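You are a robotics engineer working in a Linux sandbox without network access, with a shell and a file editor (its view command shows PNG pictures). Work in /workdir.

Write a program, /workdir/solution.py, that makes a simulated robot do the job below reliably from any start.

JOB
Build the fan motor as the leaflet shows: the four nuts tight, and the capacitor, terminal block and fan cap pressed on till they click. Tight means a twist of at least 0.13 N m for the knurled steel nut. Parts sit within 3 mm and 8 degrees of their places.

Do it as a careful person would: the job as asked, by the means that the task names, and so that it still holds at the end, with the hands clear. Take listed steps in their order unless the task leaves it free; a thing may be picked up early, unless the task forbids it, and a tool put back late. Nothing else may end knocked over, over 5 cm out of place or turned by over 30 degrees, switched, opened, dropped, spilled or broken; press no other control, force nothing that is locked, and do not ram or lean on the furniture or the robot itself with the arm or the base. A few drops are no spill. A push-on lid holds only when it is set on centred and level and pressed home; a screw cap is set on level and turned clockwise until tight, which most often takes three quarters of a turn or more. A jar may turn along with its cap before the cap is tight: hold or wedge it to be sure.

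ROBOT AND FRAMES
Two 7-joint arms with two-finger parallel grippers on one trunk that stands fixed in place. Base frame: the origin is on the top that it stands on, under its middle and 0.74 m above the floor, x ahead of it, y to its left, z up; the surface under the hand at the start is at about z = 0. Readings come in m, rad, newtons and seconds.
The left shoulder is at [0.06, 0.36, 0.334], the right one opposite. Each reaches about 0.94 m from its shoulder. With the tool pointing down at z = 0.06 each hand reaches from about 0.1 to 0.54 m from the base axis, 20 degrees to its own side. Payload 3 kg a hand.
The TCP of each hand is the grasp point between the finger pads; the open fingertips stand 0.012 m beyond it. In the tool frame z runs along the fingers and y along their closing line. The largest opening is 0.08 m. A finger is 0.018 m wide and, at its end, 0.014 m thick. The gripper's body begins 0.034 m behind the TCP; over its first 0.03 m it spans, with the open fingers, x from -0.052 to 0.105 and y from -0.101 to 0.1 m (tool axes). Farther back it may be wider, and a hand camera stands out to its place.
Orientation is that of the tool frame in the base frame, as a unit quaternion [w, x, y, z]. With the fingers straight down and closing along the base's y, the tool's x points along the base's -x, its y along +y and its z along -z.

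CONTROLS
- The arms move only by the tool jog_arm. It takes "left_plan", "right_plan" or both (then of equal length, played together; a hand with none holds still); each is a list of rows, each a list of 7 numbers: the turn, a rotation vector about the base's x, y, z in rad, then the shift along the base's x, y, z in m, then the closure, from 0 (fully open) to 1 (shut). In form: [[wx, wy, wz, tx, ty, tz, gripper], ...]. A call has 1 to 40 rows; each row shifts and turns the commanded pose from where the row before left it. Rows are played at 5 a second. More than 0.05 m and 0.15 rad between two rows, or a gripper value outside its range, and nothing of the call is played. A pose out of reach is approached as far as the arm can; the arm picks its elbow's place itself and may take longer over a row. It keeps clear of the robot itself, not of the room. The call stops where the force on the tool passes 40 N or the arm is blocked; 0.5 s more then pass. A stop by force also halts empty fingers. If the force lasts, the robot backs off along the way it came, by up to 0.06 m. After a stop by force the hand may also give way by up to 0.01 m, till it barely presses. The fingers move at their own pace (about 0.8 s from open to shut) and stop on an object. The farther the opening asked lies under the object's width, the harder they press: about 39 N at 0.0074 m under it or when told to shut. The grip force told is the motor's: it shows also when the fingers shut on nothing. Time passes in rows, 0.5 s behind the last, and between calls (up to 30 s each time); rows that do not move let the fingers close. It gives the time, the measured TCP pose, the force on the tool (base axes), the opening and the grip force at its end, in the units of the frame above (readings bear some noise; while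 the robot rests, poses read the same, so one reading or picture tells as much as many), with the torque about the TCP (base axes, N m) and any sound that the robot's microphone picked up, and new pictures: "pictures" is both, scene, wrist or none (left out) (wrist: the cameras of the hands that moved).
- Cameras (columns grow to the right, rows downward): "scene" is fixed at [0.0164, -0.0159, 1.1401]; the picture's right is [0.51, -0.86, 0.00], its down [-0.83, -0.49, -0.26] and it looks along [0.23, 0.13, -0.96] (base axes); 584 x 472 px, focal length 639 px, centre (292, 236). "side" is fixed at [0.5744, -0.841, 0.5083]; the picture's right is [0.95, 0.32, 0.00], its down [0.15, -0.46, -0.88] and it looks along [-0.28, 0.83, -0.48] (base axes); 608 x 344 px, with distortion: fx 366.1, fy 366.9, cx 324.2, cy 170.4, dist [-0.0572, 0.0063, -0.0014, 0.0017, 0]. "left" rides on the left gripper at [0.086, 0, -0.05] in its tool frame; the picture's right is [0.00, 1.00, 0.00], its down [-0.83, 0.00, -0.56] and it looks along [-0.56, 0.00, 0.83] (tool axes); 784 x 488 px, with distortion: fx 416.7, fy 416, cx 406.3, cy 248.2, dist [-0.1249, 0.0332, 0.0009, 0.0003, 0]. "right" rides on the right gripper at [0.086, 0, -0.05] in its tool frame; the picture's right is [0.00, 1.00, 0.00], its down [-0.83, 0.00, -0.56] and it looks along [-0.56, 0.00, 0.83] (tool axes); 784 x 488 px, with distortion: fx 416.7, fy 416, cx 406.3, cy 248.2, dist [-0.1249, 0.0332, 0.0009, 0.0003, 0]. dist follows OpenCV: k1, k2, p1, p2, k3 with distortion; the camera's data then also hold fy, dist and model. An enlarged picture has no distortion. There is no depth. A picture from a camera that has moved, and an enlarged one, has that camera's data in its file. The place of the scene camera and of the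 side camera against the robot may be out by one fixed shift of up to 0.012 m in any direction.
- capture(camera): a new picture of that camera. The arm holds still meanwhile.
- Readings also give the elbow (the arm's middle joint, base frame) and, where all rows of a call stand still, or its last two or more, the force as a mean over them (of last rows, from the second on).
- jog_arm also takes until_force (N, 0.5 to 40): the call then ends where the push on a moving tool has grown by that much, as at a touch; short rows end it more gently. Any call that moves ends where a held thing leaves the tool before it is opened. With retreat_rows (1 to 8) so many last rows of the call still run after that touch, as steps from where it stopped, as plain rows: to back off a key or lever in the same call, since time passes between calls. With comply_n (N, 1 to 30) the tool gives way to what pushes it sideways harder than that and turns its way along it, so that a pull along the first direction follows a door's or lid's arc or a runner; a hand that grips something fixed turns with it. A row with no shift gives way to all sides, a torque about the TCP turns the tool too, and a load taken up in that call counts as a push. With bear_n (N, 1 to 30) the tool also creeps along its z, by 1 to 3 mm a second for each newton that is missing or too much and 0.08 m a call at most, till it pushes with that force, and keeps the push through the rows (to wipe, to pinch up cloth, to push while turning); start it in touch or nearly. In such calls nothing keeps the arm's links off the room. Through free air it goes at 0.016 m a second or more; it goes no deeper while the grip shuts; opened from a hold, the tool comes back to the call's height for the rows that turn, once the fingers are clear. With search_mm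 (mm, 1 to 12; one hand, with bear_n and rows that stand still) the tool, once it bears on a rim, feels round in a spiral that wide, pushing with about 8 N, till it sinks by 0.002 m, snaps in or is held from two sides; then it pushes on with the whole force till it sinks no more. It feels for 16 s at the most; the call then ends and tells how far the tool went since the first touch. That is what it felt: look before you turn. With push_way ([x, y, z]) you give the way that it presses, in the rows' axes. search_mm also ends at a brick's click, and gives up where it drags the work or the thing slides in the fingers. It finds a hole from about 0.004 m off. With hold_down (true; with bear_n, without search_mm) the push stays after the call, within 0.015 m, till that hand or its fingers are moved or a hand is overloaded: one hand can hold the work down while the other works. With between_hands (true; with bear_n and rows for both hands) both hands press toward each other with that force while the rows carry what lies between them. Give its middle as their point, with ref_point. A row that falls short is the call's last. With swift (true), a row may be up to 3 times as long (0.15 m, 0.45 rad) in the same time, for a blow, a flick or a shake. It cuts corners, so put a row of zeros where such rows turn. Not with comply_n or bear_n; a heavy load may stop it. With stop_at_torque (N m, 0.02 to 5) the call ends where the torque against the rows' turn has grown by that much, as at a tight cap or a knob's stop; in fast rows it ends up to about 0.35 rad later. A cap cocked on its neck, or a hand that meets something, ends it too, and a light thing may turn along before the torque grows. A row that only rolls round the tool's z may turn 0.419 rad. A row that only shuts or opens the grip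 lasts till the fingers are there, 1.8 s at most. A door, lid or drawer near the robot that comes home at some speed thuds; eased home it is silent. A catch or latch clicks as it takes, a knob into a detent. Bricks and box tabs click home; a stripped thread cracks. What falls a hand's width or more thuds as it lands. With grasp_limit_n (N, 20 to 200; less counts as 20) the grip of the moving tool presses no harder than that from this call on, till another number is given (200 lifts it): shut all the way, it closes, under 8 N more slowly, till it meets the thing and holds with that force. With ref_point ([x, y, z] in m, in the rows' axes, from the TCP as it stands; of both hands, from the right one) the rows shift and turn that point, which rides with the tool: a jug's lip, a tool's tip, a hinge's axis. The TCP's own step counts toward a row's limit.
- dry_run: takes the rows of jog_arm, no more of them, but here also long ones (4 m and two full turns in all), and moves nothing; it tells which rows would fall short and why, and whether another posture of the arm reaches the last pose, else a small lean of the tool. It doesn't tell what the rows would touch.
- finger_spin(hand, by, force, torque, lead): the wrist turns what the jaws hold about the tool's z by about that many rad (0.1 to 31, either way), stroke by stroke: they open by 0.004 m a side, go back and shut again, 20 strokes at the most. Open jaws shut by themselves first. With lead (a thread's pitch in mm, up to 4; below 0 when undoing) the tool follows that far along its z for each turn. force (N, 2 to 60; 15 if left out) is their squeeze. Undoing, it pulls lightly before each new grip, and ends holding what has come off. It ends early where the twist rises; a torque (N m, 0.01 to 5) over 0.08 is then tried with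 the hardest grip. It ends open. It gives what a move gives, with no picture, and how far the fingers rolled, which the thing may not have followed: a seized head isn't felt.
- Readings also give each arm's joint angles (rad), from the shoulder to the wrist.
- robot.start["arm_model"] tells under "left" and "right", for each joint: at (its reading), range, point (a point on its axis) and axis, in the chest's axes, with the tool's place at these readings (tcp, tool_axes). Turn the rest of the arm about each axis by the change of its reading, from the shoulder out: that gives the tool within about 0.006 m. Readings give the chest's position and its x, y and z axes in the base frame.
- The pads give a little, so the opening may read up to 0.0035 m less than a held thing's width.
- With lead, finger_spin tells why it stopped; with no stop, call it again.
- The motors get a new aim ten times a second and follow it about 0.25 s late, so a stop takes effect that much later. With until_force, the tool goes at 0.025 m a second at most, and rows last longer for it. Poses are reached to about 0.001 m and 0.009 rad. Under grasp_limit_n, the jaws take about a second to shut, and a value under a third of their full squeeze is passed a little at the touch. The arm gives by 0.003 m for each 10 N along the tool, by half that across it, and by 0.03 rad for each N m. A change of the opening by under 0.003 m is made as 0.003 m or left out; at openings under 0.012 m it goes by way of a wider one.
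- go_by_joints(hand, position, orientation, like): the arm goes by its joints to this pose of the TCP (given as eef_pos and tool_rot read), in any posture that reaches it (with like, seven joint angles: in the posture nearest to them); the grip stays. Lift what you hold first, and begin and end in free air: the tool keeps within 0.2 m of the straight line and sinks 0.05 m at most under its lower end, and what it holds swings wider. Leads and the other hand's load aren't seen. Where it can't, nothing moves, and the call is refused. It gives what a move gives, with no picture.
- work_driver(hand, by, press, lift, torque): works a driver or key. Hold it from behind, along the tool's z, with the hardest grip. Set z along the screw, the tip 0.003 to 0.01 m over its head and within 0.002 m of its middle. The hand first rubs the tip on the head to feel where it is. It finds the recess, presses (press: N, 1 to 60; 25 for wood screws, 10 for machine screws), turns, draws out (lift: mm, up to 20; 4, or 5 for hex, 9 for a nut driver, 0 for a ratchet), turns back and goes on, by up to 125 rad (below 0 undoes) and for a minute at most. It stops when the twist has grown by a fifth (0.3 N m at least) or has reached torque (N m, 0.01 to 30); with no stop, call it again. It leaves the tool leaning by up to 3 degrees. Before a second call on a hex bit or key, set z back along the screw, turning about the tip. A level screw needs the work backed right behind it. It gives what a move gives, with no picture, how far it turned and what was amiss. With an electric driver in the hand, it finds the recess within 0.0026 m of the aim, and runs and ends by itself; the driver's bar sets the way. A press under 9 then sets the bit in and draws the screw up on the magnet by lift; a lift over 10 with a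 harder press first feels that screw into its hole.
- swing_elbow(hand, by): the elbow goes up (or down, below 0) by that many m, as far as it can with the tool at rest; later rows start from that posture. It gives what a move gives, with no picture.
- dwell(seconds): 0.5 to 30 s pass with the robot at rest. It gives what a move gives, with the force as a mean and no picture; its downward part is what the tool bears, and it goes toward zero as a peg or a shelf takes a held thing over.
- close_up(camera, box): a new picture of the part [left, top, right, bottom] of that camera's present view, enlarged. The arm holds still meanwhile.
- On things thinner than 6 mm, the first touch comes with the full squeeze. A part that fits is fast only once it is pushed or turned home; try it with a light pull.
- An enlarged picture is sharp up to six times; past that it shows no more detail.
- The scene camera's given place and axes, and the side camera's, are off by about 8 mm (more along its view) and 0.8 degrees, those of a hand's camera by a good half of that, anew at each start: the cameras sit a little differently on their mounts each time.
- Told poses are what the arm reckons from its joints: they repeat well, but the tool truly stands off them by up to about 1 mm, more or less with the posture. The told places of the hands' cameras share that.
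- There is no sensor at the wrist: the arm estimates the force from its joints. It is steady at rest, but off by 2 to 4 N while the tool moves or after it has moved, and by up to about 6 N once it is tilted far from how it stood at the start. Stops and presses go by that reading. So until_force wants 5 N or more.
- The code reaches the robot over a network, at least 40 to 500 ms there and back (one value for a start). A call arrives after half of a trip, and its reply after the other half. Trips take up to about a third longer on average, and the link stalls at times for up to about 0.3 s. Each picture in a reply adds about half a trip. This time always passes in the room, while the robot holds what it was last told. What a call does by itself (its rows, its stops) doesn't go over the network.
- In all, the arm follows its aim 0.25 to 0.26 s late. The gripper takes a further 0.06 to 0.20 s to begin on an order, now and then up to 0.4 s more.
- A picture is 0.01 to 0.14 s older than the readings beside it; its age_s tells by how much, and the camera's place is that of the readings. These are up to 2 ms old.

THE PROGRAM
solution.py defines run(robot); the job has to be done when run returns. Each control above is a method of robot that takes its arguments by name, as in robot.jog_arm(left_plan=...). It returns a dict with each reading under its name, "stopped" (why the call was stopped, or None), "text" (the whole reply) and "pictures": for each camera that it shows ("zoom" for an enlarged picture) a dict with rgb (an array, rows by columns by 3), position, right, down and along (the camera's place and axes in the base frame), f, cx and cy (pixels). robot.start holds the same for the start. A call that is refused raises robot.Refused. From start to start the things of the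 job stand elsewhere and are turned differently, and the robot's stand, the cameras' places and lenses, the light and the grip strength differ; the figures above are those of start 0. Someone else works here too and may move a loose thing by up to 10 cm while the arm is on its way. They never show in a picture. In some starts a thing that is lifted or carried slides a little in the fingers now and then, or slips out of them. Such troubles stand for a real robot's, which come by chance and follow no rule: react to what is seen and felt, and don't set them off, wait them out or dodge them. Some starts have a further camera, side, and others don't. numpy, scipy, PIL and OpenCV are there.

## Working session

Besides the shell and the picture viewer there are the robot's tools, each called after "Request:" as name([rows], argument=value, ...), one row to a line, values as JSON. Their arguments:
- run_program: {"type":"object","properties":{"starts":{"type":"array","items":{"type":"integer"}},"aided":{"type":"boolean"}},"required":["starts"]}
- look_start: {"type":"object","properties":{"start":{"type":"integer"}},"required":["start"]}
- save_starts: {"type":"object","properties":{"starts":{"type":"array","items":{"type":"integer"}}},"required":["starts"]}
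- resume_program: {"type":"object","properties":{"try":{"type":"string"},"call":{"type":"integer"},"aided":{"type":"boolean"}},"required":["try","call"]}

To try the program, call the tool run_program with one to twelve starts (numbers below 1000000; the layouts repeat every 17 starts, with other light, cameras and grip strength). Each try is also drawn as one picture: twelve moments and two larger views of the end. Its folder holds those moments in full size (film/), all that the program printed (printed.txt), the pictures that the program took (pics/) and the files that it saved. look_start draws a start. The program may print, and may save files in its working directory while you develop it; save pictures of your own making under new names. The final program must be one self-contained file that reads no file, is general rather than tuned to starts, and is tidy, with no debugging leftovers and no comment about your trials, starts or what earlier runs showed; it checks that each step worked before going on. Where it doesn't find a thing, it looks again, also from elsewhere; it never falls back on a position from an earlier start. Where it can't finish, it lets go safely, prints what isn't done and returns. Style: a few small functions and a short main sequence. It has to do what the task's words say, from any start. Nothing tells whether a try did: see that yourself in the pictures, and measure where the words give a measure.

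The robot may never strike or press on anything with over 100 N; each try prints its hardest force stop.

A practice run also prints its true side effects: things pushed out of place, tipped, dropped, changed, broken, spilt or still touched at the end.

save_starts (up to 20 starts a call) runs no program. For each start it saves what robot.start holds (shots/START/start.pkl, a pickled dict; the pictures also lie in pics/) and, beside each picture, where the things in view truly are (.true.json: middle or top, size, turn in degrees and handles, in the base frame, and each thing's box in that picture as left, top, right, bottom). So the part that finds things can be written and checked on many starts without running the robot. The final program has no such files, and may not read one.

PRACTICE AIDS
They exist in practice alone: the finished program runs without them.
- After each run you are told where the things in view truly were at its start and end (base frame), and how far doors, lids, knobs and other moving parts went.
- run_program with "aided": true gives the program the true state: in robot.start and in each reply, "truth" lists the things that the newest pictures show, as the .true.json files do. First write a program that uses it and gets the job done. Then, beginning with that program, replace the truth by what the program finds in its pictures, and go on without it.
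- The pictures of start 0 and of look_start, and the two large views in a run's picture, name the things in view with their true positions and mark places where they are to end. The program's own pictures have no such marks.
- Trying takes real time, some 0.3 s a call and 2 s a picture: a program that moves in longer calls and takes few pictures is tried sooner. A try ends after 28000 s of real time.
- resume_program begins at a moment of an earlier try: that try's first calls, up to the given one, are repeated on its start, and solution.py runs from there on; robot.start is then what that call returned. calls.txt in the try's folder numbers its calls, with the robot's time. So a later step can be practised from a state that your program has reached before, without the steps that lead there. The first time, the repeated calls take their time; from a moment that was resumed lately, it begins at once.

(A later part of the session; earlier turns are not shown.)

Request:
run_program(starts=[34,35,37,38,41,43,44,46,47,48,49,50], aided=true)

```text
start 34: the program ran to its end; ended at 1126 s after 513 calls; force stops 3, the hardest at 40 N; side effects: none; picture: runs/029_start34/film.png
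truly, at the start (base frame, m): motor base middle [0.358, 0.075, 0.041], turned -84.0 degrees; ball bearing middle [0.334, 0.37, 0.017], turned -88.0 degrees; ball bearing middle [0.337, 0.29, 0.017], turned -88.0 degrees; small wound stator middle [0.492, 0.456, 0.027], turned -51.0 degrees; rotor middle [0.266, 0.526, 0.052], turned 149.0 degrees; distance sleeve middle [0.252, 0.417, 0.034], turned -88.0 degrees; distance sleeve middle [0.255, 0.357, 0.034], turned -88.0 degrees; distance sleeve middle [0.257, 0.297, 0.034], turned -88.0 degrees; distance sleeve middle [0.259, 0.237, 0.034], turned -88.0 degrees; end shield middle [0.435, -0.121, 0.015], turned -90.0 degrees; white fan middle [0.337, -0.405, 0.008], turned 139.0 degrees; knurled steel nut middle [0.327, -0.27, 0.013], turned 160.0 degrees; knurled steel nut middle [0.254, -0.024, 0.007], turned 136.0 degrees; knurled steel nut middle [0.213, 0.055, 0.007], turned 13.0 degrees; knurled steel nut middle [0.265, -0.278, 0.013], turned -90.0 degrees; capacitor middle [0.095, -0.129, 0.013], turned -46.0 degrees
truly, at the end (base frame, m): motor base middle [0.357, 0.076, 0.041], turned -84.0 degrees; ball bearing middle [0.353, 0.111, 0.021], turned -163.0 degrees; ball bearing middle [0.337, 0.29, 0.017], turned -88.0 degrees; small wound stator middle [0.353, 0.111, 0.041], turned -73.0 degrees; rotor middle [0.353, 0.111, 0.067], turned 104.0 degrees; distance sleeve middle [0.384, 0.148, 0.04], turned -97.0 degrees; distance sleeve middle [0.253, 0.335, 0.012], turned -77.0 degrees; distance sleeve middle [0.391, 0.081, 0.04], turned 44.0 degrees; distance sleeve middle [0.316, 0.141, 0.04], turned -82.0 degrees; end shield middle [0.435, -0.121, 0.015], turned -90.0 degrees; white fan middle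 [0.337, -0.405, 0.008], turned 139.0 degrees; knurled steel nut middle [0.327, -0.27, 0.013], turned 160.0 degrees; knurled steel nut middle [0.254, -0.024, 0.007], turned 136.0 degrees; knurled steel nut middle [0.213, 0.055, 0.007], turned 13.0 degrees; knurled steel nut middle [0.265, -0.278, 0.013], turned -90.0 degrees; capacitor middle [0.095, -0.129, 0.013], turned -46.0 degrees
Stopped: the fingers met something on the way to the sleeve. Not fitted: sleeve, shield, bearing, nut, nut, nut, nut, block, capacitor, fan, cap.
calls 513 cpu 154 | 184: a part slipped out of the fingers; 208: the fingers missed the sleeve; 221: the sleeve is gone from its place; 235: the sleeve needs another approach; 266: the fingers met something on the way to the sleeve; 276: the fingers met something on the way to the sleeve; 287: the fingers met something on the way to the sleeve; 299: the fingers met something on the way to the sleeve; 312: the fingers met something on the way to the sleeve; 323: the fingers met something on the way to the sleeve; 335: the fingers met something on the way to the sleeve; 347: the fingers met something on the way to the sleeve; 365: the fingers met something on the way to the sleeve; 381: the fingers met something on the way to the sleeve; 391: the fingers met something on the way to the sleeve; 403: the fingers met something on the way to the sleeve; 413: the fingers met something on the way to the sleeve; 428

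start 35: the program ran to its end; ended at 1311 s after 601 calls; force stops 0; side effects: none; picture: runs/029_start35/film.png
truly, at the start (base frame, m): motor base middle [0.29, 0.049, 0.041], turned -82.0 degrees; ball bearing middle [0.286, 0.335, 0.017], turned -94.0 degrees; ball bearing middle [0.28, 0.256, 0.017], turned -94.0 degrees; small wound stator middle [0.429, 0.372, 0.029], turned -103.0 degrees; rotor middle [0.41, -0.022, 0.052], turned -126.0 degrees; distance sleeve middle [0.209, 0.391, 0.034], turned -94.0 degrees; distance sleeve middle [0.205, 0.331, 0.034], turned -94.0 degrees; distance sleeve middle [0.201, 0.271, 0.034], turned -94.0 degrees; distance sleeve middle [0.197, 0.211, 0.034], turned -94.0 degrees; end shield middle [0.383, -0.152, 0.015], turned -90.0 degrees; white fan middle [0.333, -0.41, 0.008], turned 110.0 degrees; knurled steel nut middle [0.178, -0.27, 0.007], turned -18.0 degrees; knurled steel nut middle [0.308, -0.115, 0.013], turned 128.0 degrees; knurled steel nut middle [0.058, -0.212, 0.007], turned -13.0 degrees; knurled steel nut middle [0.215, -0.31, 0.013], turned -90.0 degrees; capacitor middle [0.129, 0.003, 0.013], turned -141.0 degrees
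truly, at the end (base frame, m): motor base middle [0.291, 0.051, 0.041], turned -81.0 degrees; ball bearing middle [0.285, 0.085, 0.082], turned -141.0 degrees; ball bearing middle [0.285, 0.085, 0.021], turned -162.0 degrees; small wound stator middle [0.286, 0.085, 0.041], turned -94.0 degrees; rotor middle [0.286, 0.085, 0.067], turned -163.0 degrees; distance sleeve middle [0.257, 0.047, 0.04], turned -142.0 degrees; distance sleeve middle [0.313, 0.124, 0.04], turned -12.0 degrees; distance sleeve middle [0.324, 0.057, 0.04], turned -73.0 degrees; distance sleeve middle [0.247, 0.113, 0.04], turned -81.0 degrees; end shield middle [0.285, 0.085, 0.076], turned -81.0 degrees; white fan middle [0.333, -0.41, 0.008], turned 110.0 degrees; knurled steel nut middle [0.324, 0.057, 0.079], turned -156.0 degrees; knurled steel nut middle [0.247, 0.113, 0.079], turned 122.0 degrees; knurled steel nut middle [0.207, -0.081, 0.009], turned 127.0 degrees; knurled steel nut middle [0.314, 0.124, 0.079], turned 176.0 degrees; capacitor middle [0.129, 0.003, 0.013], turned -141.0 degrees
Stopped: the nut is out of reach. Not fitted: nut, block, capacitor, fan, cap.
calls 601 cpu 277 | 90: stopped in row 7 (left hand): the held thing left the tool; ; 91: a part slipped out of the fingers; 275: stopped in row 3 (right hand): the held thing left the tool;; 279: mend bearing; 436: a part slipped out of the fingers; 458: the nut is not where it was; 468: the nut is not where it was; 480: the nut is not where it was; 486: the nut is gone from its place; 506: the nut is not where it was; 516: the nut is not where it was; 528: the nut is not where it was; 541: the nut is gone from its place; 560: the nut needs another approach; 563: the nut is out of reach; 566: the nut is out of reach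; 569: the nut is out of reach; 572: the nut is out of reach; 575: the nut is out of reach; 578: the nut is out of reach; 581: the nut is out of reach; 584: the nut is out of reach; 587: the nut is out of reach; 590: the nut is out of reach; 593: the nut is out of reach

start 37: the program ran to its end; ended at 1529 s after 605 calls; force stops 0; side effects: none; picture: runs/029_start37/film.png
truly, at the start (base frame, m): motor base middle [0.34, 0.09, 0.041], turned -90.0 degrees; ball bearing middle [0.35, 0.385, 0.017], turned -90.0 degrees; ball bearing middle [0.35, 0.305, 0.017], turned -90.0 degrees; small wound stator middle [0.396, 0.226, 0.029], turned -95.0 degrees; rotor middle [0.206, 0.202, 0.052], turned -177.0 degrees; distance sleeve middle [0.27, 0.435, 0.034], turned -90.0 degrees; distance sleeve middle [0.27, 0.375, 0.034], turned -90.0 degrees; distance sleeve middle [0.27, 0.315, 0.034], turned -90.0 degrees; distance sleeve middle [0.27, 0.255, 0.034], turned -90.0 degrees; end shield middle [0.233, -0.343, 0.012], turned 48.0 degrees; white fan middle [0.413, -0.179, 0.014], turned -179.0 degrees; knurled steel nut middle [0.237, 0.138, 0.007], turned 96.0 degrees; knurled steel nut middle [0.099, -0.177, 0.007], turned 61.0 degrees; knurled steel nut middle [0.311, -0.217, 0.013], turned -111.0 degrees; knurled steel nut middle [0.255, -0.261, 0.013], turned -92.0 degrees; capacitor middle [0.322, -0.055, 0.018], turned -45.0 degrees
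truly, at the end (base frame, m): motor base middle [0.341, 0.09, 0.041], turned -90.0 degrees; ball bearing middle [0.341, 0.126, 0.082], turned -119.0 degrees; ball bearing middle [0.341, 0.126, 0.021], turned -150.0 degrees; small wound stator middle [0.34, 0.125, 0.041], turned -124.0 degrees; rotor middle [0.341, 0.126, 0.067], turned 165.0 degrees; distance sleeve middle [0.374, 0.16, 0.04], turned 66.0 degrees; distance sleeve middle [0.307, 0.092, 0.04], turned -56.0 degrees; distance sleeve middle [0.374, 0.092, 0.04], turned 109.0 degrees; distance sleeve middle [0.306, 0.159, 0.04], turned -81.0 degrees; end shield middle [0.341, 0.125, 0.076], turned 0.0 degrees; white fan middle [0.339, 0.125, 0.102], turned -161.0 degrees; knurled steel nut middle [0.306, 0.159, 0.079], turned 75.0 degrees; knurled steel nut middle [0.307, 0.091, 0.079], turned -77.0 degrees; knurled steel nut middle [0.375, 0.092, 0.079], turned 178.0 degrees; knurled steel nut middle [0.374, 0.16, 0.079], turned -70.0 degrees; capacitor middle [0.365, 0.029, 0.036], turned 37.0 degrees
The fan motor is built.
calls 605 cpu 205 | 312: the nut is not where it was; 318: the nut is gone from its place; 350: the nut does not go in

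start 38: the program ran to its end; ended at 1907 s after 848 calls; force stops 0; side effects: none; picture: runs/029_start38/film.png
truly, at the start (base frame, m): motor base middle [0.27, 0.09, 0.041], turned -95.0 degrees; ball bearing middle [0.286, 0.382, 0.017], turned -88.0 degrees; ball bearing middle [0.289, 0.302, 0.017], turned -88.0 degrees; small wound stator middle [0.391, 0.144, 0.023], turned 111.0 degrees; rotor middle [0.356, 0.238, 0.058], turned -54.0 degrees; distance sleeve middle [0.205, 0.43, 0.034], turned -88.0 degrees; distance sleeve middle [0.207, 0.37, 0.034], turned -88.0 degrees; distance sleeve middle [0.208, 0.31, 0.034], turned -88.0 degrees; distance sleeve middle [0.21, 0.25, 0.034], turned -88.0 degrees; end shield middle [0.385, -0.066, 0.015], turned 97.0 degrees; white fan middle [0.257, -0.379, 0.008], turned 159.0 degrees; knurled steel nut middle [0.166, 0.072, 0.007], turned 19.0 degrees; knurled steel nut middle [0.306, -0.099, 0.013], turned -102.0 degrees; knurled steel nut middle [0.177, -0.221, 0.007], turned 91.0 degrees; knurled steel nut middle [0.215, -0.26, 0.013], turned -90.0 degrees; capacitor middle [0.262, -0.135, 0.019], turned -76.0 degrees
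truly, at the end (base frame, m): motor base middle [0.27, 0.091, 0.041], turned -94.0 degrees; ball bearing middle [0.272, 0.126, 0.021], turned -53.0 degrees; ball bearing middle [0.272, 0.126, 0.082], turned -127.0 degrees; small wound stator middle [0.273, 0.126, 0.041], turned 138.0 degrees; rotor middle [0.272, 0.126, 0.067], turned -48.0 degrees; distance sleeve middle [0.236, 0.094, 0.04], turned 175.0 degrees; distance sleeve middle [0.308, 0.158, 0.04], turned -47.0 degrees; distance sleeve middle [0.304, 0.09, 0.04], turned -71.0 degrees; distance sleeve middle [0.24, 0.162, 0.04], turned -129.0 degrees; end shield middle [0.272, 0.126, 0.076], turned 87.0 degrees; white fan middle [0.271, 0.126, 0.102], turned -166.0 degrees; knurled steel nut middle [0.24, 0.162, 0.079], turned -12.0 degrees; knurled steel nut middle [0.304, 0.09, 0.079], turned -105.0 degrees; knurled steel nut middle [0.236, 0.094, 0.079], turned 81.0 degrees; knurled steel nut middle [0.308, 0.158, 0.079], turned -80.0 degrees; capacitor middle [0.29, 0.027, 0.037], turned -8.0 degrees
The fan motor is built.
calls 848 cpu 369 | 312: a part slipped out of the fingers; 355: the bearing stands proud; 359: mend bearing; 458: a part slipped out of the fingers; 510: the nut needs another approach; 600: the right hand fell short; 606: the right hand fell short; 612: the right hand fell short; 618: the right hand fell short; 624: the right hand fell short; 630: the right hand fell short; 636: the right hand fell short; 645: the right hand fell short; 651: the right hand fell short; 657: the right hand fell short; 662: the right hand fell short; 665: stopped (right hand): the arm was blocked (arm near the robo; 684: the block is gone from its place; 795: the fingers missed the fan

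start 41: the program ran to its end; ended at 1692 s after 796 calls; force stops 2, the hardest at 40 N; side effects: none; picture: runs/029_start41/film.png
truly, at the start (base frame, m): motor base middle [0.366, -0.097, 0.041], turned -96.0 degrees; ball bearing middle [0.35, 0.185, 0.017], turned -90.0 degrees; ball bearing middle [0.35, 0.105, 0.017], turned -90.0 degrees; small wound stator middle [0.156, -0.002, 0.023], turned -155.0 degrees; rotor middle [0.135, 0.072, 0.052], turned -10.0 degrees; distance sleeve middle [0.27, 0.235, 0.034], turned -90.0 degrees; distance sleeve middle [0.27, 0.175, 0.034], turned -90.0 degrees; distance sleeve middle [0.27, 0.115, 0.034], turned -90.0 degrees; distance sleeve middle [0.27, 0.055, 0.034], turned -90.0 degrees; end shield middle [0.441, -0.473, 0.015], turned -3.0 degrees; white fan middle [0.232, -0.576, 0.008], turned -2.0 degrees; knurled steel nut middle [0.246, -0.13, 0.007], turned -18.0 degrees; knurled steel nut middle [0.275, -0.368, 0.013], turned -170.0 degrees; knurled steel nut middle [0.117, -0.226, 0.007], turned -75.0 degrees; knurled steel nut middle [0.271, -0.454, 0.013], turned -90.0 degrees; capacitor middle [0.127, -0.496, 0.013], turned 165.0 degrees
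truly, at the end (base frame, m): motor base middle [0.366, -0.098, 0.041], turned -96.0 degrees; ball bearing middle [0.37, -0.063, 0.082], turned -132.0 degrees; ball bearing middle [0.37, -0.063, 0.021], turned -163.0 degrees; small wound stator middle [0.37, -0.063, 0.041], turned 133.0 degrees; rotor middle [0.369, -0.063, 0.067], turned -74.0 degrees; distance sleeve middle [0.332, -0.093, 0.04], turned 35.0 degrees; distance sleeve middle [0.407, -0.032, 0.04], turned -115.0 degrees; distance sleeve middle [0.4, -0.1, 0.04], turned 113.0 degrees; distance sleeve middle [0.34, -0.025, 0.04], turned -93.0 degrees; end shield middle [0.37, -0.063, 0.076], turned 84.0 degrees; white fan middle [0.37, -0.062, 0.102], turned 44.0 degrees; knurled steel nut middle [0.339, -0.025, 0.079], turned -36.0 degrees; knurled steel nut middle [0.407, -0.033, 0.079], turned 14.0 degrees; knurled steel nut middle [0.332, -0.093, 0.079], turned 146.0 degrees; knurled steel nut middle [0.4, -0.1, 0.079], turned -31.0 degrees; capacitor middle [0.383, -0.162, 0.037], turned 72.0 degrees
Stopped: the left hand fell short. Not fitted: cap.
calls 796 cpu 343 | 300: the nut is not where it was; 306: the nut is gone from its place; 634: the left hand fell short; 641: the left hand fell short; 648: the left hand fell short; 655: the left hand fell short; 662: the left hand fell short; 669: the left hand fell short; 676: the left hand fell short; 683: the left hand fell short; 690: the left hand fell short; 693: the cap is out of reach; 705: stopped (left hand): the force on the tool passed its limit ; 711: stopped (left hand): the force on the tool passed its limit ; 724: the left hand fell short; 736: the left hand fell short; 751: the left hand fell short; 758: the left hand fell short;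 765: the left hand fell short; 772: the left hand fell short; 779: the left hand fell short; 786: the left hand fell short; 789: the left hand fell short

start 43: the program ran to its end; ended at 1754 s after 664 calls; force stops 0; side effects: none; picture: runs/029_start43/film.png
truly, at the start (base frame, m): motor base middle [0.277, 0.046, 0.041], turned -88.0 degrees; ball bearing middle [0.3, 0.335, 0.017], turned -90.0 degrees; ball bearing middle [0.3, 0.255, 0.017], turned -90.0 degrees; small wound stator middle [0.036, 0.178, 0.023], turned 111.0 degrees; rotor middle [0.374, 0.124, 0.052], turned 133.0 degrees; distance sleeve middle [0.22, 0.385, 0.034], turned -90.0 degrees; distance sleeve middle [0.22, 0.325, 0.034], turned -90.0 degrees; distance sleeve middle [0.22, 0.265, 0.034], turned -90.0 degrees; distance sleeve middle [0.22, 0.205, 0.034], turned -90.0 degrees; end shield middle [0.38, -0.147, 0.015], turned -88.0 degrees; white fan middle [0.368, -0.328, 0.014], turned 136.0 degrees; knurled steel nut middle [0.273, -0.098, 0.013], turned 141.0 degrees; knurled steel nut middle [0.201, -0.096, 0.013], turned 89.0 degrees; knurled steel nut middle [0.273, -0.326, 0.013], turned 133.0 degrees; knurled steel nut middle [0.218, -0.312, 0.013], turned -88.0 degrees; capacitor middle [0.073, -0.078, 0.013], turned 116.0 degrees
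truly, at the end (base frame, m): motor base middle [0.277, 0.047, 0.041], turned -88.0 degrees; ball bearing middle [0.276, 0.082, 0.082], turned -109.0 degrees; ball bearing middle [0.275, 0.082, 0.021], turned -154.0 degrees; small wound stator middle [0.276, 0.082, 0.041], turned 169.0 degrees; rotor middle [0.276, 0.082, 0.067], turned 149.0 degrees; distance sleeve middle [0.242, 0.046, 0.04], turned -148.0 degrees; distance sleeve middle [0.308, 0.117, 0.04], turned 22.0 degrees; distance sleeve middle [0.31, 0.049, 0.04], turned 107.0 degrees; distance sleeve middle [0.241, 0.115, 0.04], turned -108.0 degrees; end shield middle [0.276, 0.082, 0.076], turned -88.0 degrees; white fan middle [0.275, 0.083, 0.102], turned 130.0 degrees; knurled steel nut middle [0.24, 0.115, 0.079], turned 140.0 degrees; knurled steel nut middle [0.31, 0.049, 0.079], turned 72.0 degrees; knurled steel nut middle [0.308, 0.117, 0.079], turned -169.0 degrees; knurled steel nut middle [0.242, 0.047, 0.079], turned 119.0 degrees; capacitor middle [0.303, -0.014, 0.037], turned 162.0 degrees
The fan motor is built.
calls 664 cpu 233 | 470: the block is not where it was; 477: the block is gone from its place; 567: a part slipped out of the fingers; 599: the capacitor did not click

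start 44: the program ran to its end; ended at 367 s after 141 calls; force stops 0; side effects: none; picture: runs/029_start44/film.png
truly, at the start (base frame, m): motor base middle [0.352, 0.042, 0.041], turned -89.0 degrees; ball bearing middle [0.35, 0.335, 0.017], turned -90.0 degrees; ball bearing middle [0.35, 0.255, 0.017], turned -90.0 degrees; small wound stator middle [0.218, 0.399, 0.027], turned -93.0 degrees; rotor middle [0.151, 0.234, 0.052], turned -128.0 degrees; distance sleeve middle [0.27, 0.385, 0.034], turned -90.0 degrees; distance sleeve middle [0.27, 0.325, 0.034], turned -90.0 degrees; distance sleeve middle [0.27, 0.265, 0.034], turned -90.0 degrees; distance sleeve middle [0.27, 0.205, 0.034], turned -90.0 degrees; end shield middle [0.418, -0.17, 0.015], turned 84.0 degrees; white fan middle [0.37, -0.41, 0.008], turned -166.0 degrees; knurled steel nut middle [0.136, 0.009, 0.007], turned 135.0 degrees; knurled steel nut middle [0.254, 0.08, 0.007], turned -70.0 degrees; knurled steel nut middle [0.262, -0.204, 0.013], turned 142.0 degrees; knurled steel nut middle [0.267, -0.308, 0.013], turned -87.0 degrees; capacitor middle [0.144, -0.229, 0.013], turned -156.0 degrees
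truly, at the end (base frame, m): motor base middle [0.352, 0.042, 0.041], turned -89.0 degrees; ball bearing middle [0.35, 0.335, 0.017], turned -90.0 degrees; ball bearing middle [0.351, 0.077, 0.023], turned -141.0 degrees; small wound stator middle [0.218, 0.399, 0.027], turned -93.0 degrees; rotor middle [0.151, 0.234, 0.052], turned -128.0 degrees; distance sleeve middle [0.27, 0.385, 0.034], turned -90.0 degrees; distance sleeve middle [0.27, 0.325, 0.034], turned -90.0 degrees; distance sleeve middle [0.27, 0.265, 0.034], turned -90.0 degrees; distance sleeve middle [0.27, 0.205, 0.034], turned -90.0 degrees; end shield middle [0.418, -0.17, 0.015], turned 84.0 degrees; white fan middle [0.37, -0.41, 0.008], turned -166.0 degrees; knurled steel nut middle [0.136, 0.009, 0.007], turned 135.0 degrees; knurled steel nut middle [0.254, 0.08, 0.007], turned -70.0 degrees; knurled steel nut middle [0.262, -0.204, 0.013], turned 142.0 degrees; knurled steel nut middle [0.267, -0.308, 0.013], turned -87.0 degrees; capacitor middle [0.144, -0.229, 0.013], turned -156.0 degrees
Stopped: the stator is out of reach. Not fitted: stator, rotor, sleeve, sleeve, sleeve, sleeve, shield, bearing, nut, nut, nut, nut, block, capacitor, fan, cap.
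calls 141 cpu 206 | 76: the stator is out of reach; 79: the stator is out of reach; 82: the stator is out of reach; 85: the stator is out of reach; 88: the stator is out of reach; 91: the stator is out of reach; 94: the stator is out of reach; 97: the stator is out of reach; 100: the stator is out of reach; 103: the stator is out of reach; 106: the stator is out of reach; 109: the stator is out of reach; 112: the stator is out of reach; 115: the stator is out of reach; 118: the stator is out of reach; 121: the stator is out of reach; 124: the stator is out of reach; 127: the stator is out of reach; 130: the stator is out of reach; 133: the stator is out of reach; 136: the stator is out of reach

start 46: the program ran to its end; ended at 2096 s after 917 calls; force stops 3, the hardest at 41 N; side effects: none; picture: runs/029_start46/film.png
truly, at the start (base frame, m): motor base middle [0.344, 0.086, 0.041], turned -90.0 degrees; ball bearing middle [0.35, 0.385, 0.017], turned -90.0 degrees; ball bearing middle [0.35, 0.305, 0.017], turned -90.0 degrees; small wound stator middle [0.54, 0.415, 0.023], turned -161.0 degrees; rotor middle [0.081, 0.224, 0.052], turned 99.0 degrees; distance sleeve middle [0.27, 0.435, 0.034], turned -90.0 degrees; distance sleeve middle [0.27, 0.375, 0.034], turned -90.0 degrees; distance sleeve middle [0.27, 0.315, 0.034], turned -90.0 degrees; distance sleeve middle [0.27, 0.255, 0.034], turned -90.0 degrees; end shield middle [0.461, -0.021, 0.013], turned 1.0 degrees; white fan middle [0.366, -0.329, 0.01], turned -141.0 degrees; knurled steel nut middle [0.309, -0.169, 0.013], turned 174.0 degrees; knurled steel nut middle [0.283, -0.041, 0.013], turned 127.0 degrees; knurled steel nut middle [0.255, 0.014, 0.007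], turned -169.0 degrees; knurled steel nut middle [0.265, -0.26, 0.013], turned -90.0 degrees; capacitor middle [0.231, 0.135, 0.013], turned -92.0 degrees
truly, at the end (base frame, m): motor base middle [0.343, 0.086, 0.041], turned -90.0 degrees; ball bearing middle [0.343, 0.121, 0.082], turned -126.0 degrees; ball bearing middle [0.343, 0.121, 0.021], turned -106.0 degrees; small wound stator middle [0.343, 0.121, 0.041], turned -56.0 degrees; rotor middle [0.343, 0.121, 0.067], turned 51.0 degrees; distance sleeve middle [0.378, 0.156, 0.04], turned -174.0 degrees; distance sleeve middle [0.31, 0.088, 0.04], turned -42.0 degrees; distance sleeve middle [0.377, 0.088, 0.04], turned 138.0 degrees; distance sleeve middle [0.309, 0.155, 0.04], turned -94.0 degrees; end shield middle [0.343, 0.121, 0.076], turned 180.0 degrees; white fan middle [0.345, 0.121, 0.102], turned -12.0 degrees; knurled steel nut middle [0.377, 0.087, 0.079], turned 172.0 degrees; knurled steel nut middle [0.377, 0.155, 0.079], turned -140.0 degrees; knurled steel nut middle [0.309, 0.156, 0.079], turned 158.0 degrees; knurled steel nut middle [0.309, 0.088, 0.079], turned -99.0 degrees; capacitor middle [0.368, 0.024, 0.037], turned -30.0 degrees
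Stopped: the cap needs another approach. Not fitted: cap.
calls 917 cpu 316 | 97: the stator does not go in; 246: the fingers met something on the way to the shield; 255: the shield is gone from its place; 336: the nut is not where it was; 607: a part slipped out of the fingers; 690: the cap is not where it was; 701: the fingers missed the cap; 725: the cap does not go in; 742: the cap did not click; 759: the cap did not click; 775: the cap needs another approach; 781: the cap needs another approach; 802: the cap does not go in; 818: the cap did not click; 835: the cap did not click; 854: the fingers missed the cap; 865: the cap is not where it was; 876: the cap is not where it was; 883: the cap needs another approach; 888: the cap needs another approach; 896: the cap needs another approach; 901: the cap needs another approach; 907: the cap needs another approach; 910: the cap needs another approach

start 47: the program ran to its end; ended at 1599 s after 644 calls; force stops 1, the hardest at 40 N; side effects: none; picture: runs/029_start47/film.png
truly, at the start (base frame, m): motor base middle [0.364, 0.005, 0.041], turned -82.0 degrees; ball bearing middle [0.33, 0.315, 0.017], turned -96.0 degrees; ball bearing middle [0.322, 0.235, 0.017], turned -96.0 degrees; small wound stator middle [0.432, 0.366, 0.029], turned 98.0 degrees; rotor middle [0.164, 0.107, 0.052], turned -175.0 degrees; distance sleeve middle [0.255, 0.372, 0.034], turned -96.0 degrees; distance sleeve middle [0.249, 0.312, 0.034], turned -96.0 degrees; distance sleeve middle [0.243, 0.253, 0.034], turned -96.0 degrees; distance sleeve middle [0.238, 0.193, 0.034], turned -96.0 degrees; end shield middle [0.45, -0.184, 0.015], turned -22.0 degrees; white fan middle [0.298, -0.473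, 0.008], turned 108.0 degrees; knurled steel nut middle [0.293, -0.227, 0.013], turned -47.0 degrees; knurled steel nut middle [0.294, -0.284, 0.013], turned 167.0 degrees; knurled steel nut middle [0.247, -0.07, 0.007], turned 157.0 degrees; knurled steel nut middle [0.265, -0.36, 0.013], turned -90.0 degrees; capacitor middle [0.316, -0.337, 0.019], turned 98.0 degrees
truly, at the end (base frame, m): motor base middle [0.363, 0.007, 0.041], turned -82.0 degrees; ball bearing middle [0.358, 0.041, 0.082], turned 4.0 degrees; ball bearing middle [0.358, 0.041, 0.021], turned -151.0 degrees; small wound stator middle [0.358, 0.041, 0.041], turned 22.0 degrees; rotor middle [0.358, 0.041, 0.067], turned 157.0 degrees; distance sleeve middle [0.329, 0.003, 0.04], turned 162.0 degrees; distance sleeve middle [0.388, 0.08, 0.04], turned -147.0 degrees; distance sleeve middle [0.396, 0.012, 0.04], turned 119.0 degrees; distance sleeve middle [0.32, 0.07, 0.04], turned -58.0 degrees; end shield middle [0.358, 0.041, 0.076], turned 8.0 degrees; white fan middle [0.357, 0.041, 0.102], turned -153.0 degrees; knurled steel nut middle [0.396, 0.012, 0.079], turned -34.0 degrees; knurled steel nut middle [0.387, 0.08, 0.079], turned -147.0 degrees; knurled steel nut middle [0.32, 0.07, 0.079], turned 144.0 degrees; knurled steel nut middle [0.329, 0.003, 0.079], turned -166.0 degrees; capacitor middle [0.395, -0.051, 0.037], turned -95.0 degrees
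The fan motor is built.
calls 644 cpu 215 | 264: the bearing needs another approach; 355: the arm has no room for the strokes; 359: the left hand fell short; 362: the left hand fell short; 365: the left hand fell short; 368: the left hand fell short; 368: mend nut

start 48: the program ran to its end; ended at 1536 s after 631 calls; force stops 1, the hardest at 40 N; side effects: none; picture: runs/029_start48/film.png
truly, at the start (base frame, m): motor base middle [0.346, 0.08, 0.041], turned -95.0 degrees; ball bearing middle [0.346, 0.388, 0.017], turned -91.0 degrees; ball bearing middle [0.345, 0.308, 0.017], turned -91.0 degrees; small wound stator middle [0.435, 0.452, 0.029], turned 164.0 degrees; rotor middle [0.365, 0.21, 0.052], turned -105.0 degrees; distance sleeve middle [0.267, 0.439, 0.034], turned -91.0 degrees; distance sleeve middle [0.266, 0.379, 0.034], turned -91.0 degrees; distance sleeve middle [0.266, 0.319, 0.034], turned -91.0 degrees; distance sleeve middle [0.265, 0.259, 0.034], turned -91.0 degrees; end shield middle [0.417, -0.09, 0.015], turned 149.0 degrees; white fan middle [0.433, -0.24, 0.014], turned -90.0 degrees; knurled steel nut middle [0.196, 0.024, 0.007], turned -163.0 degrees; knurled steel nut middle [0.336, -0.273, 0.013], turned 160.0 degrees; knurled steel nut middle [0.177, 0.131, 0.007], turned 54.0 degrees; knurled steel nut middle [0.265, -0.26, 0.013], turned -90.0 degrees; capacitor middle [0.298, -0.14, 0.019], turned -3.0 degrees
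truly, at the end (base frame, m): motor base middle [0.345, 0.081, 0.041], turned -95.0 degrees; ball bearing middle [0.348, 0.116, 0.082], turned -155.0 degrees; ball bearing middle [0.348, 0.116, 0.021], turned 18.0 degrees; small wound stator middle [0.348, 0.116, 0.041], turned -32.0 degrees; rotor middle [0.348, 0.116, 0.067], turned -110.0 degrees; distance sleeve middle [0.385, 0.146, 0.04], turned 170.0 degrees; distance sleeve middle [0.311, 0.085, 0.04], turned 69.0 degrees; distance sleeve middle [0.379, 0.079, 0.04], turned 99.0 degrees; distance sleeve middle [0.317, 0.153, 0.04], turned -107.0 degrees; end shield middle [0.348, 0.116, 0.076], turned 175.0 degrees; white fan middle [0.348, 0.114, 0.102], turned -95.0 degrees; knurled steel nut middle [0.317, 0.152, 0.079], turned -150.0 degrees; knurled steel nut middle [0.311, 0.085, 0.079], turned 120.0 degrees; knurled steel nut middle [0.379, 0.079, 0.079], turned -1.0 degrees; knurled steel nut middle [0.385, 0.146, 0.079], turned -102.0 degrees; capacitor middle [0.364, 0.017, 0.037], turned -61.0 degrees
The fan motor is built.
calls 631 cpu 193 | 462: the block is not where it was; 467: the block is gone from its place

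start 49: the program ran to its end; ended at 1397 s after 689 calls; force stops 0; side effects: none; picture: runs/029_start49/film.png
truly, at the start (base frame, m): motor base middle [0.354, 0.09, 0.041], turned -91.0 degrees; ball bearing middle [0.337, 0.413, 0.017], turned -96.0 degrees; ball bearing middle [0.329, 0.334, 0.017], turned -96.0 degrees; small wound stator middle [0.382, 0.484, 0.029], turned -176.0 degrees; rotor middle [0.61, 0.359, 0.052], turned -141.0 degrees; distance sleeve middle [0.262, 0.471, 0.034], turned -96.0 degrees; distance sleeve middle [0.256, 0.411, 0.034], turned -96.0 degrees; distance sleeve middle [0.251, 0.351, 0.034], turned -96.0 degrees; distance sleeve middle [0.245, 0.292, 0.034], turned -96.0 degrees; end shield middle [0.376, -0.373, 0.009], turned 24.0 degrees; white fan middle [0.458, -0.099, 0.014], turned -1.0 degrees; knurled steel nut middle [0.187, 0.136, 0.007], turned -74.0 degrees; knurled steel nut middle [0.357, -0.207, 0.013], turned -75.0 degrees; knurled steel nut middle [0.221, -0.083, 0.009], turned -90.0 degrees; knurled steel nut middle [0.265, -0.26, 0.013], turned -90.0 degrees; capacitor middle [0.403, -0.24, 0.019], turned -10.0 degrees
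truly, at the end (base frame, m): motor base middle [0.354, 0.091, 0.041], turned -91.0 degrees; ball bearing middle [0.354, 0.126, 0.082], turned 179.0 degrees; ball bearing middle [0.355, 0.125, 0.021], turned -167.0 degrees; small wound stator middle [0.354, 0.125, 0.041], turned 155.0 degrees; rotor middle [0.355, 0.125, 0.067], turned 72.0 degrees; distance sleeve middle [0.388, 0.091, 0.04], turned 107.0 degrees; distance sleeve middle [0.388, 0.159, 0.04], turned -103.0 degrees; distance sleeve middle [0.32, 0.092, 0.04], turned 162.0 degrees; distance sleeve middle [0.321, 0.16, 0.04], turned -130.0 degrees; end shield middle [0.354, 0.126, 0.076], turned 89.0 degrees; white fan middle [0.458, -0.099, 0.014], turned -1.0 degrees; knurled steel nut middle [0.389, 0.159, 0.079], turned -109.0 degrees; knurled steel nut middle [0.221, -0.083, 0.009], turned -90.0 degrees; knurled steel nut middle [0.388, 0.091, 0.079], turned -93.0 degrees; capacitor middle [0.406, -0.239, 0.019], turned 27.0 degrees; green terminal block middle [0.26, -0.023, 0.007], turned 136.0 degrees
Stopped: the nut is gone from its place. Not fitted: nut, block, capacitor, fan, cap.
calls 689 cpu 232 | 399: the nut is gone from its place; 416: the nut is gone from its place; 429: the nut is gone from its place; 443: the nut is gone from its place; 458: the nut is gone from its place; 473: the nut is gone from its place; 489: the nut is gone from its place; 503: the nut is gone from its place; 518: the nut is gone from its place; 534: the nut is gone from its place; 548: the nut is gone from its place; 563: the nut is gone from its place; 578: the nut is gone from its place; 596: the nut is gone from its place; 612: the nut is gone from its place; 626: the nut is gone from its place; 639: the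 nut is gone from its place; 652: the nut is gone from its place; 665: the nut is gone from its place; 680: the nut is gone from its place; 683: the nut is gone from its place

start 50: the program ran to its end; ended at 1518 s after 659 calls; force stops 0; side effects: none; picture: runs/029_start50/film.png
truly, at the start (base frame, m): motor base middle [0.344, -0.014, 0.041], turned -89.0 degrees; ball bearing middle [0.327, 0.273, 0.017], turned -93.0 degrees; ball bearing middle [0.322, 0.194, 0.017], turned -93.0 degrees; small wound stator middle [0.196, 0.421, 0.023], turned -126.0 degrees; rotor middle [0.452, 0.037, 0.052], turned -148.0 degrees; distance sleeve middle [0.25, 0.328, 0.034], turned -93.0 degrees; distance sleeve middle [0.246, 0.268, 0.034], turned -93.0 degrees; distance sleeve middle [0.243, 0.208, 0.034], turned -93.0 degrees; distance sleeve middle [0.239, 0.148, 0.034], turned -93.0 degrees; end shield middle [0.438, -0.223, 0.015], turned -91.0 degrees; white fan middle [0.419, -0.407, 0.014], turned -24.0 degrees; knurled steel nut middle [0.337, -0.182, 0.013], turned -171.0 degrees; knurled steel nut middle [0.086, -0.19, 0.007], turned -29.0 degrees; knurled steel nut middle [0.3, -0.27, 0.013], turned 5.0 degrees; knurled steel nut middle [0.267, -0.378, 0.013], turned -91.0 degrees; capacitor middle [0.239, 0.001, 0.013], turned 8.0 degrees
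truly, at the end (base frame, m): motor base middle [0.343, -0.013, 0.041], turned -89.0 degrees; ball bearing middle [0.342, 0.022, 0.082], turned -126.0 degrees; ball bearing middle [0.342, 0.022, 0.021], turned -91.0 degrees; small wound stator middle [0.342, 0.022, 0.041], turned 166.0 degrees; rotor middle [0.342, 0.022, 0.067], turned -129.0 degrees; distance sleeve middle [0.309, -0.013, 0.04], turned -33.0 degrees; distance sleeve middle [0.375, 0.057, 0.04], turned -78.0 degrees; distance sleeve middle [0.377, -0.011, 0.04], turned 109.0 degrees; distance sleeve middle [0.307, 0.055, 0.04], turned -47.0 degrees; end shield middle [0.343, 0.022, 0.076], turned -89.0 degrees; white fan middle [0.343, 0.023, 0.102], turned 55.0 degrees; knurled steel nut middle [0.308, 0.055, 0.079], turned 173.0 degrees; knurled steel nut middle [0.309, -0.013, 0.079], turned -98.0 degrees; knurled steel nut middle [0.377, -0.011, 0.079], turned -39.0 degrees; knurled steel nut middle [0.376, 0.057, 0.079], turned 165.0 degrees; capacitor middle [0.368, -0.074, 0.036], turned 4.0 degrees
The fan motor is built.
calls 659 cpu 252 | 118: the stator needs another approach; 282: a part slipped out of the fingers
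```

```bash
cd /workdir; wc -l src/*.py; ls runs | tail -30; cat /tmp/a.txt | tail -40
```

```text
  146 src/a_geo.py
  119 src/b_solid.py
  231 src/c_arm.py
  219 src/d_see.py
  105 src/e_parts.py
  149 src/f_cell.py
  231 src/g_find.py
  509 src/h_work.py
 1709 total
025_start2
026_start17
026_start19
026_start22
026_start23
026_start24
026_start25
026_start27
026_start28
027_start17
027_start19
027_start22
027_start23
027_start24
027_start25
027_start27
027_start28
028_start0
029_start34
029_start35
029_start37
029_start38
029_start41
029_start43
029_start44
029_start46
029_start47
029_start48
029_start49
029_start50
1 The fan motor is built.
calls 564 cpu 165 | 
   hops 124 179s
2 The fan motor is built.
calls 510 cpu 265 | 
   hops 131 188s
3 The fan motor is built.
calls 521 cpu 375 | 
   hops 126 301s
4 The fan motor is built.
calls 561 cpu 618 | 
   hops 149 355s
6 The fan motor is built.
calls 554 cpu 753 | 
   hops 144 197s
8 The fan motor is built.
calls 521 cpu 850 | 
   hops 112 119s
9 The fan motor is built.
calls 543 cpu 943 | 
   hops 133 98s
11 The fan motor is built.
calls 565 cpu 1094 | 
   hops 126 169s
12 The fan motor is built.
calls 555 cpu 1185 | 
   hops 147 111s
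13 The fan motor is built.
calls 523 cpu 1272 | 
   hops 100 90s
15 The fan motor is built.
calls 538 cpu 1368 | 
   hops 115 101s
```

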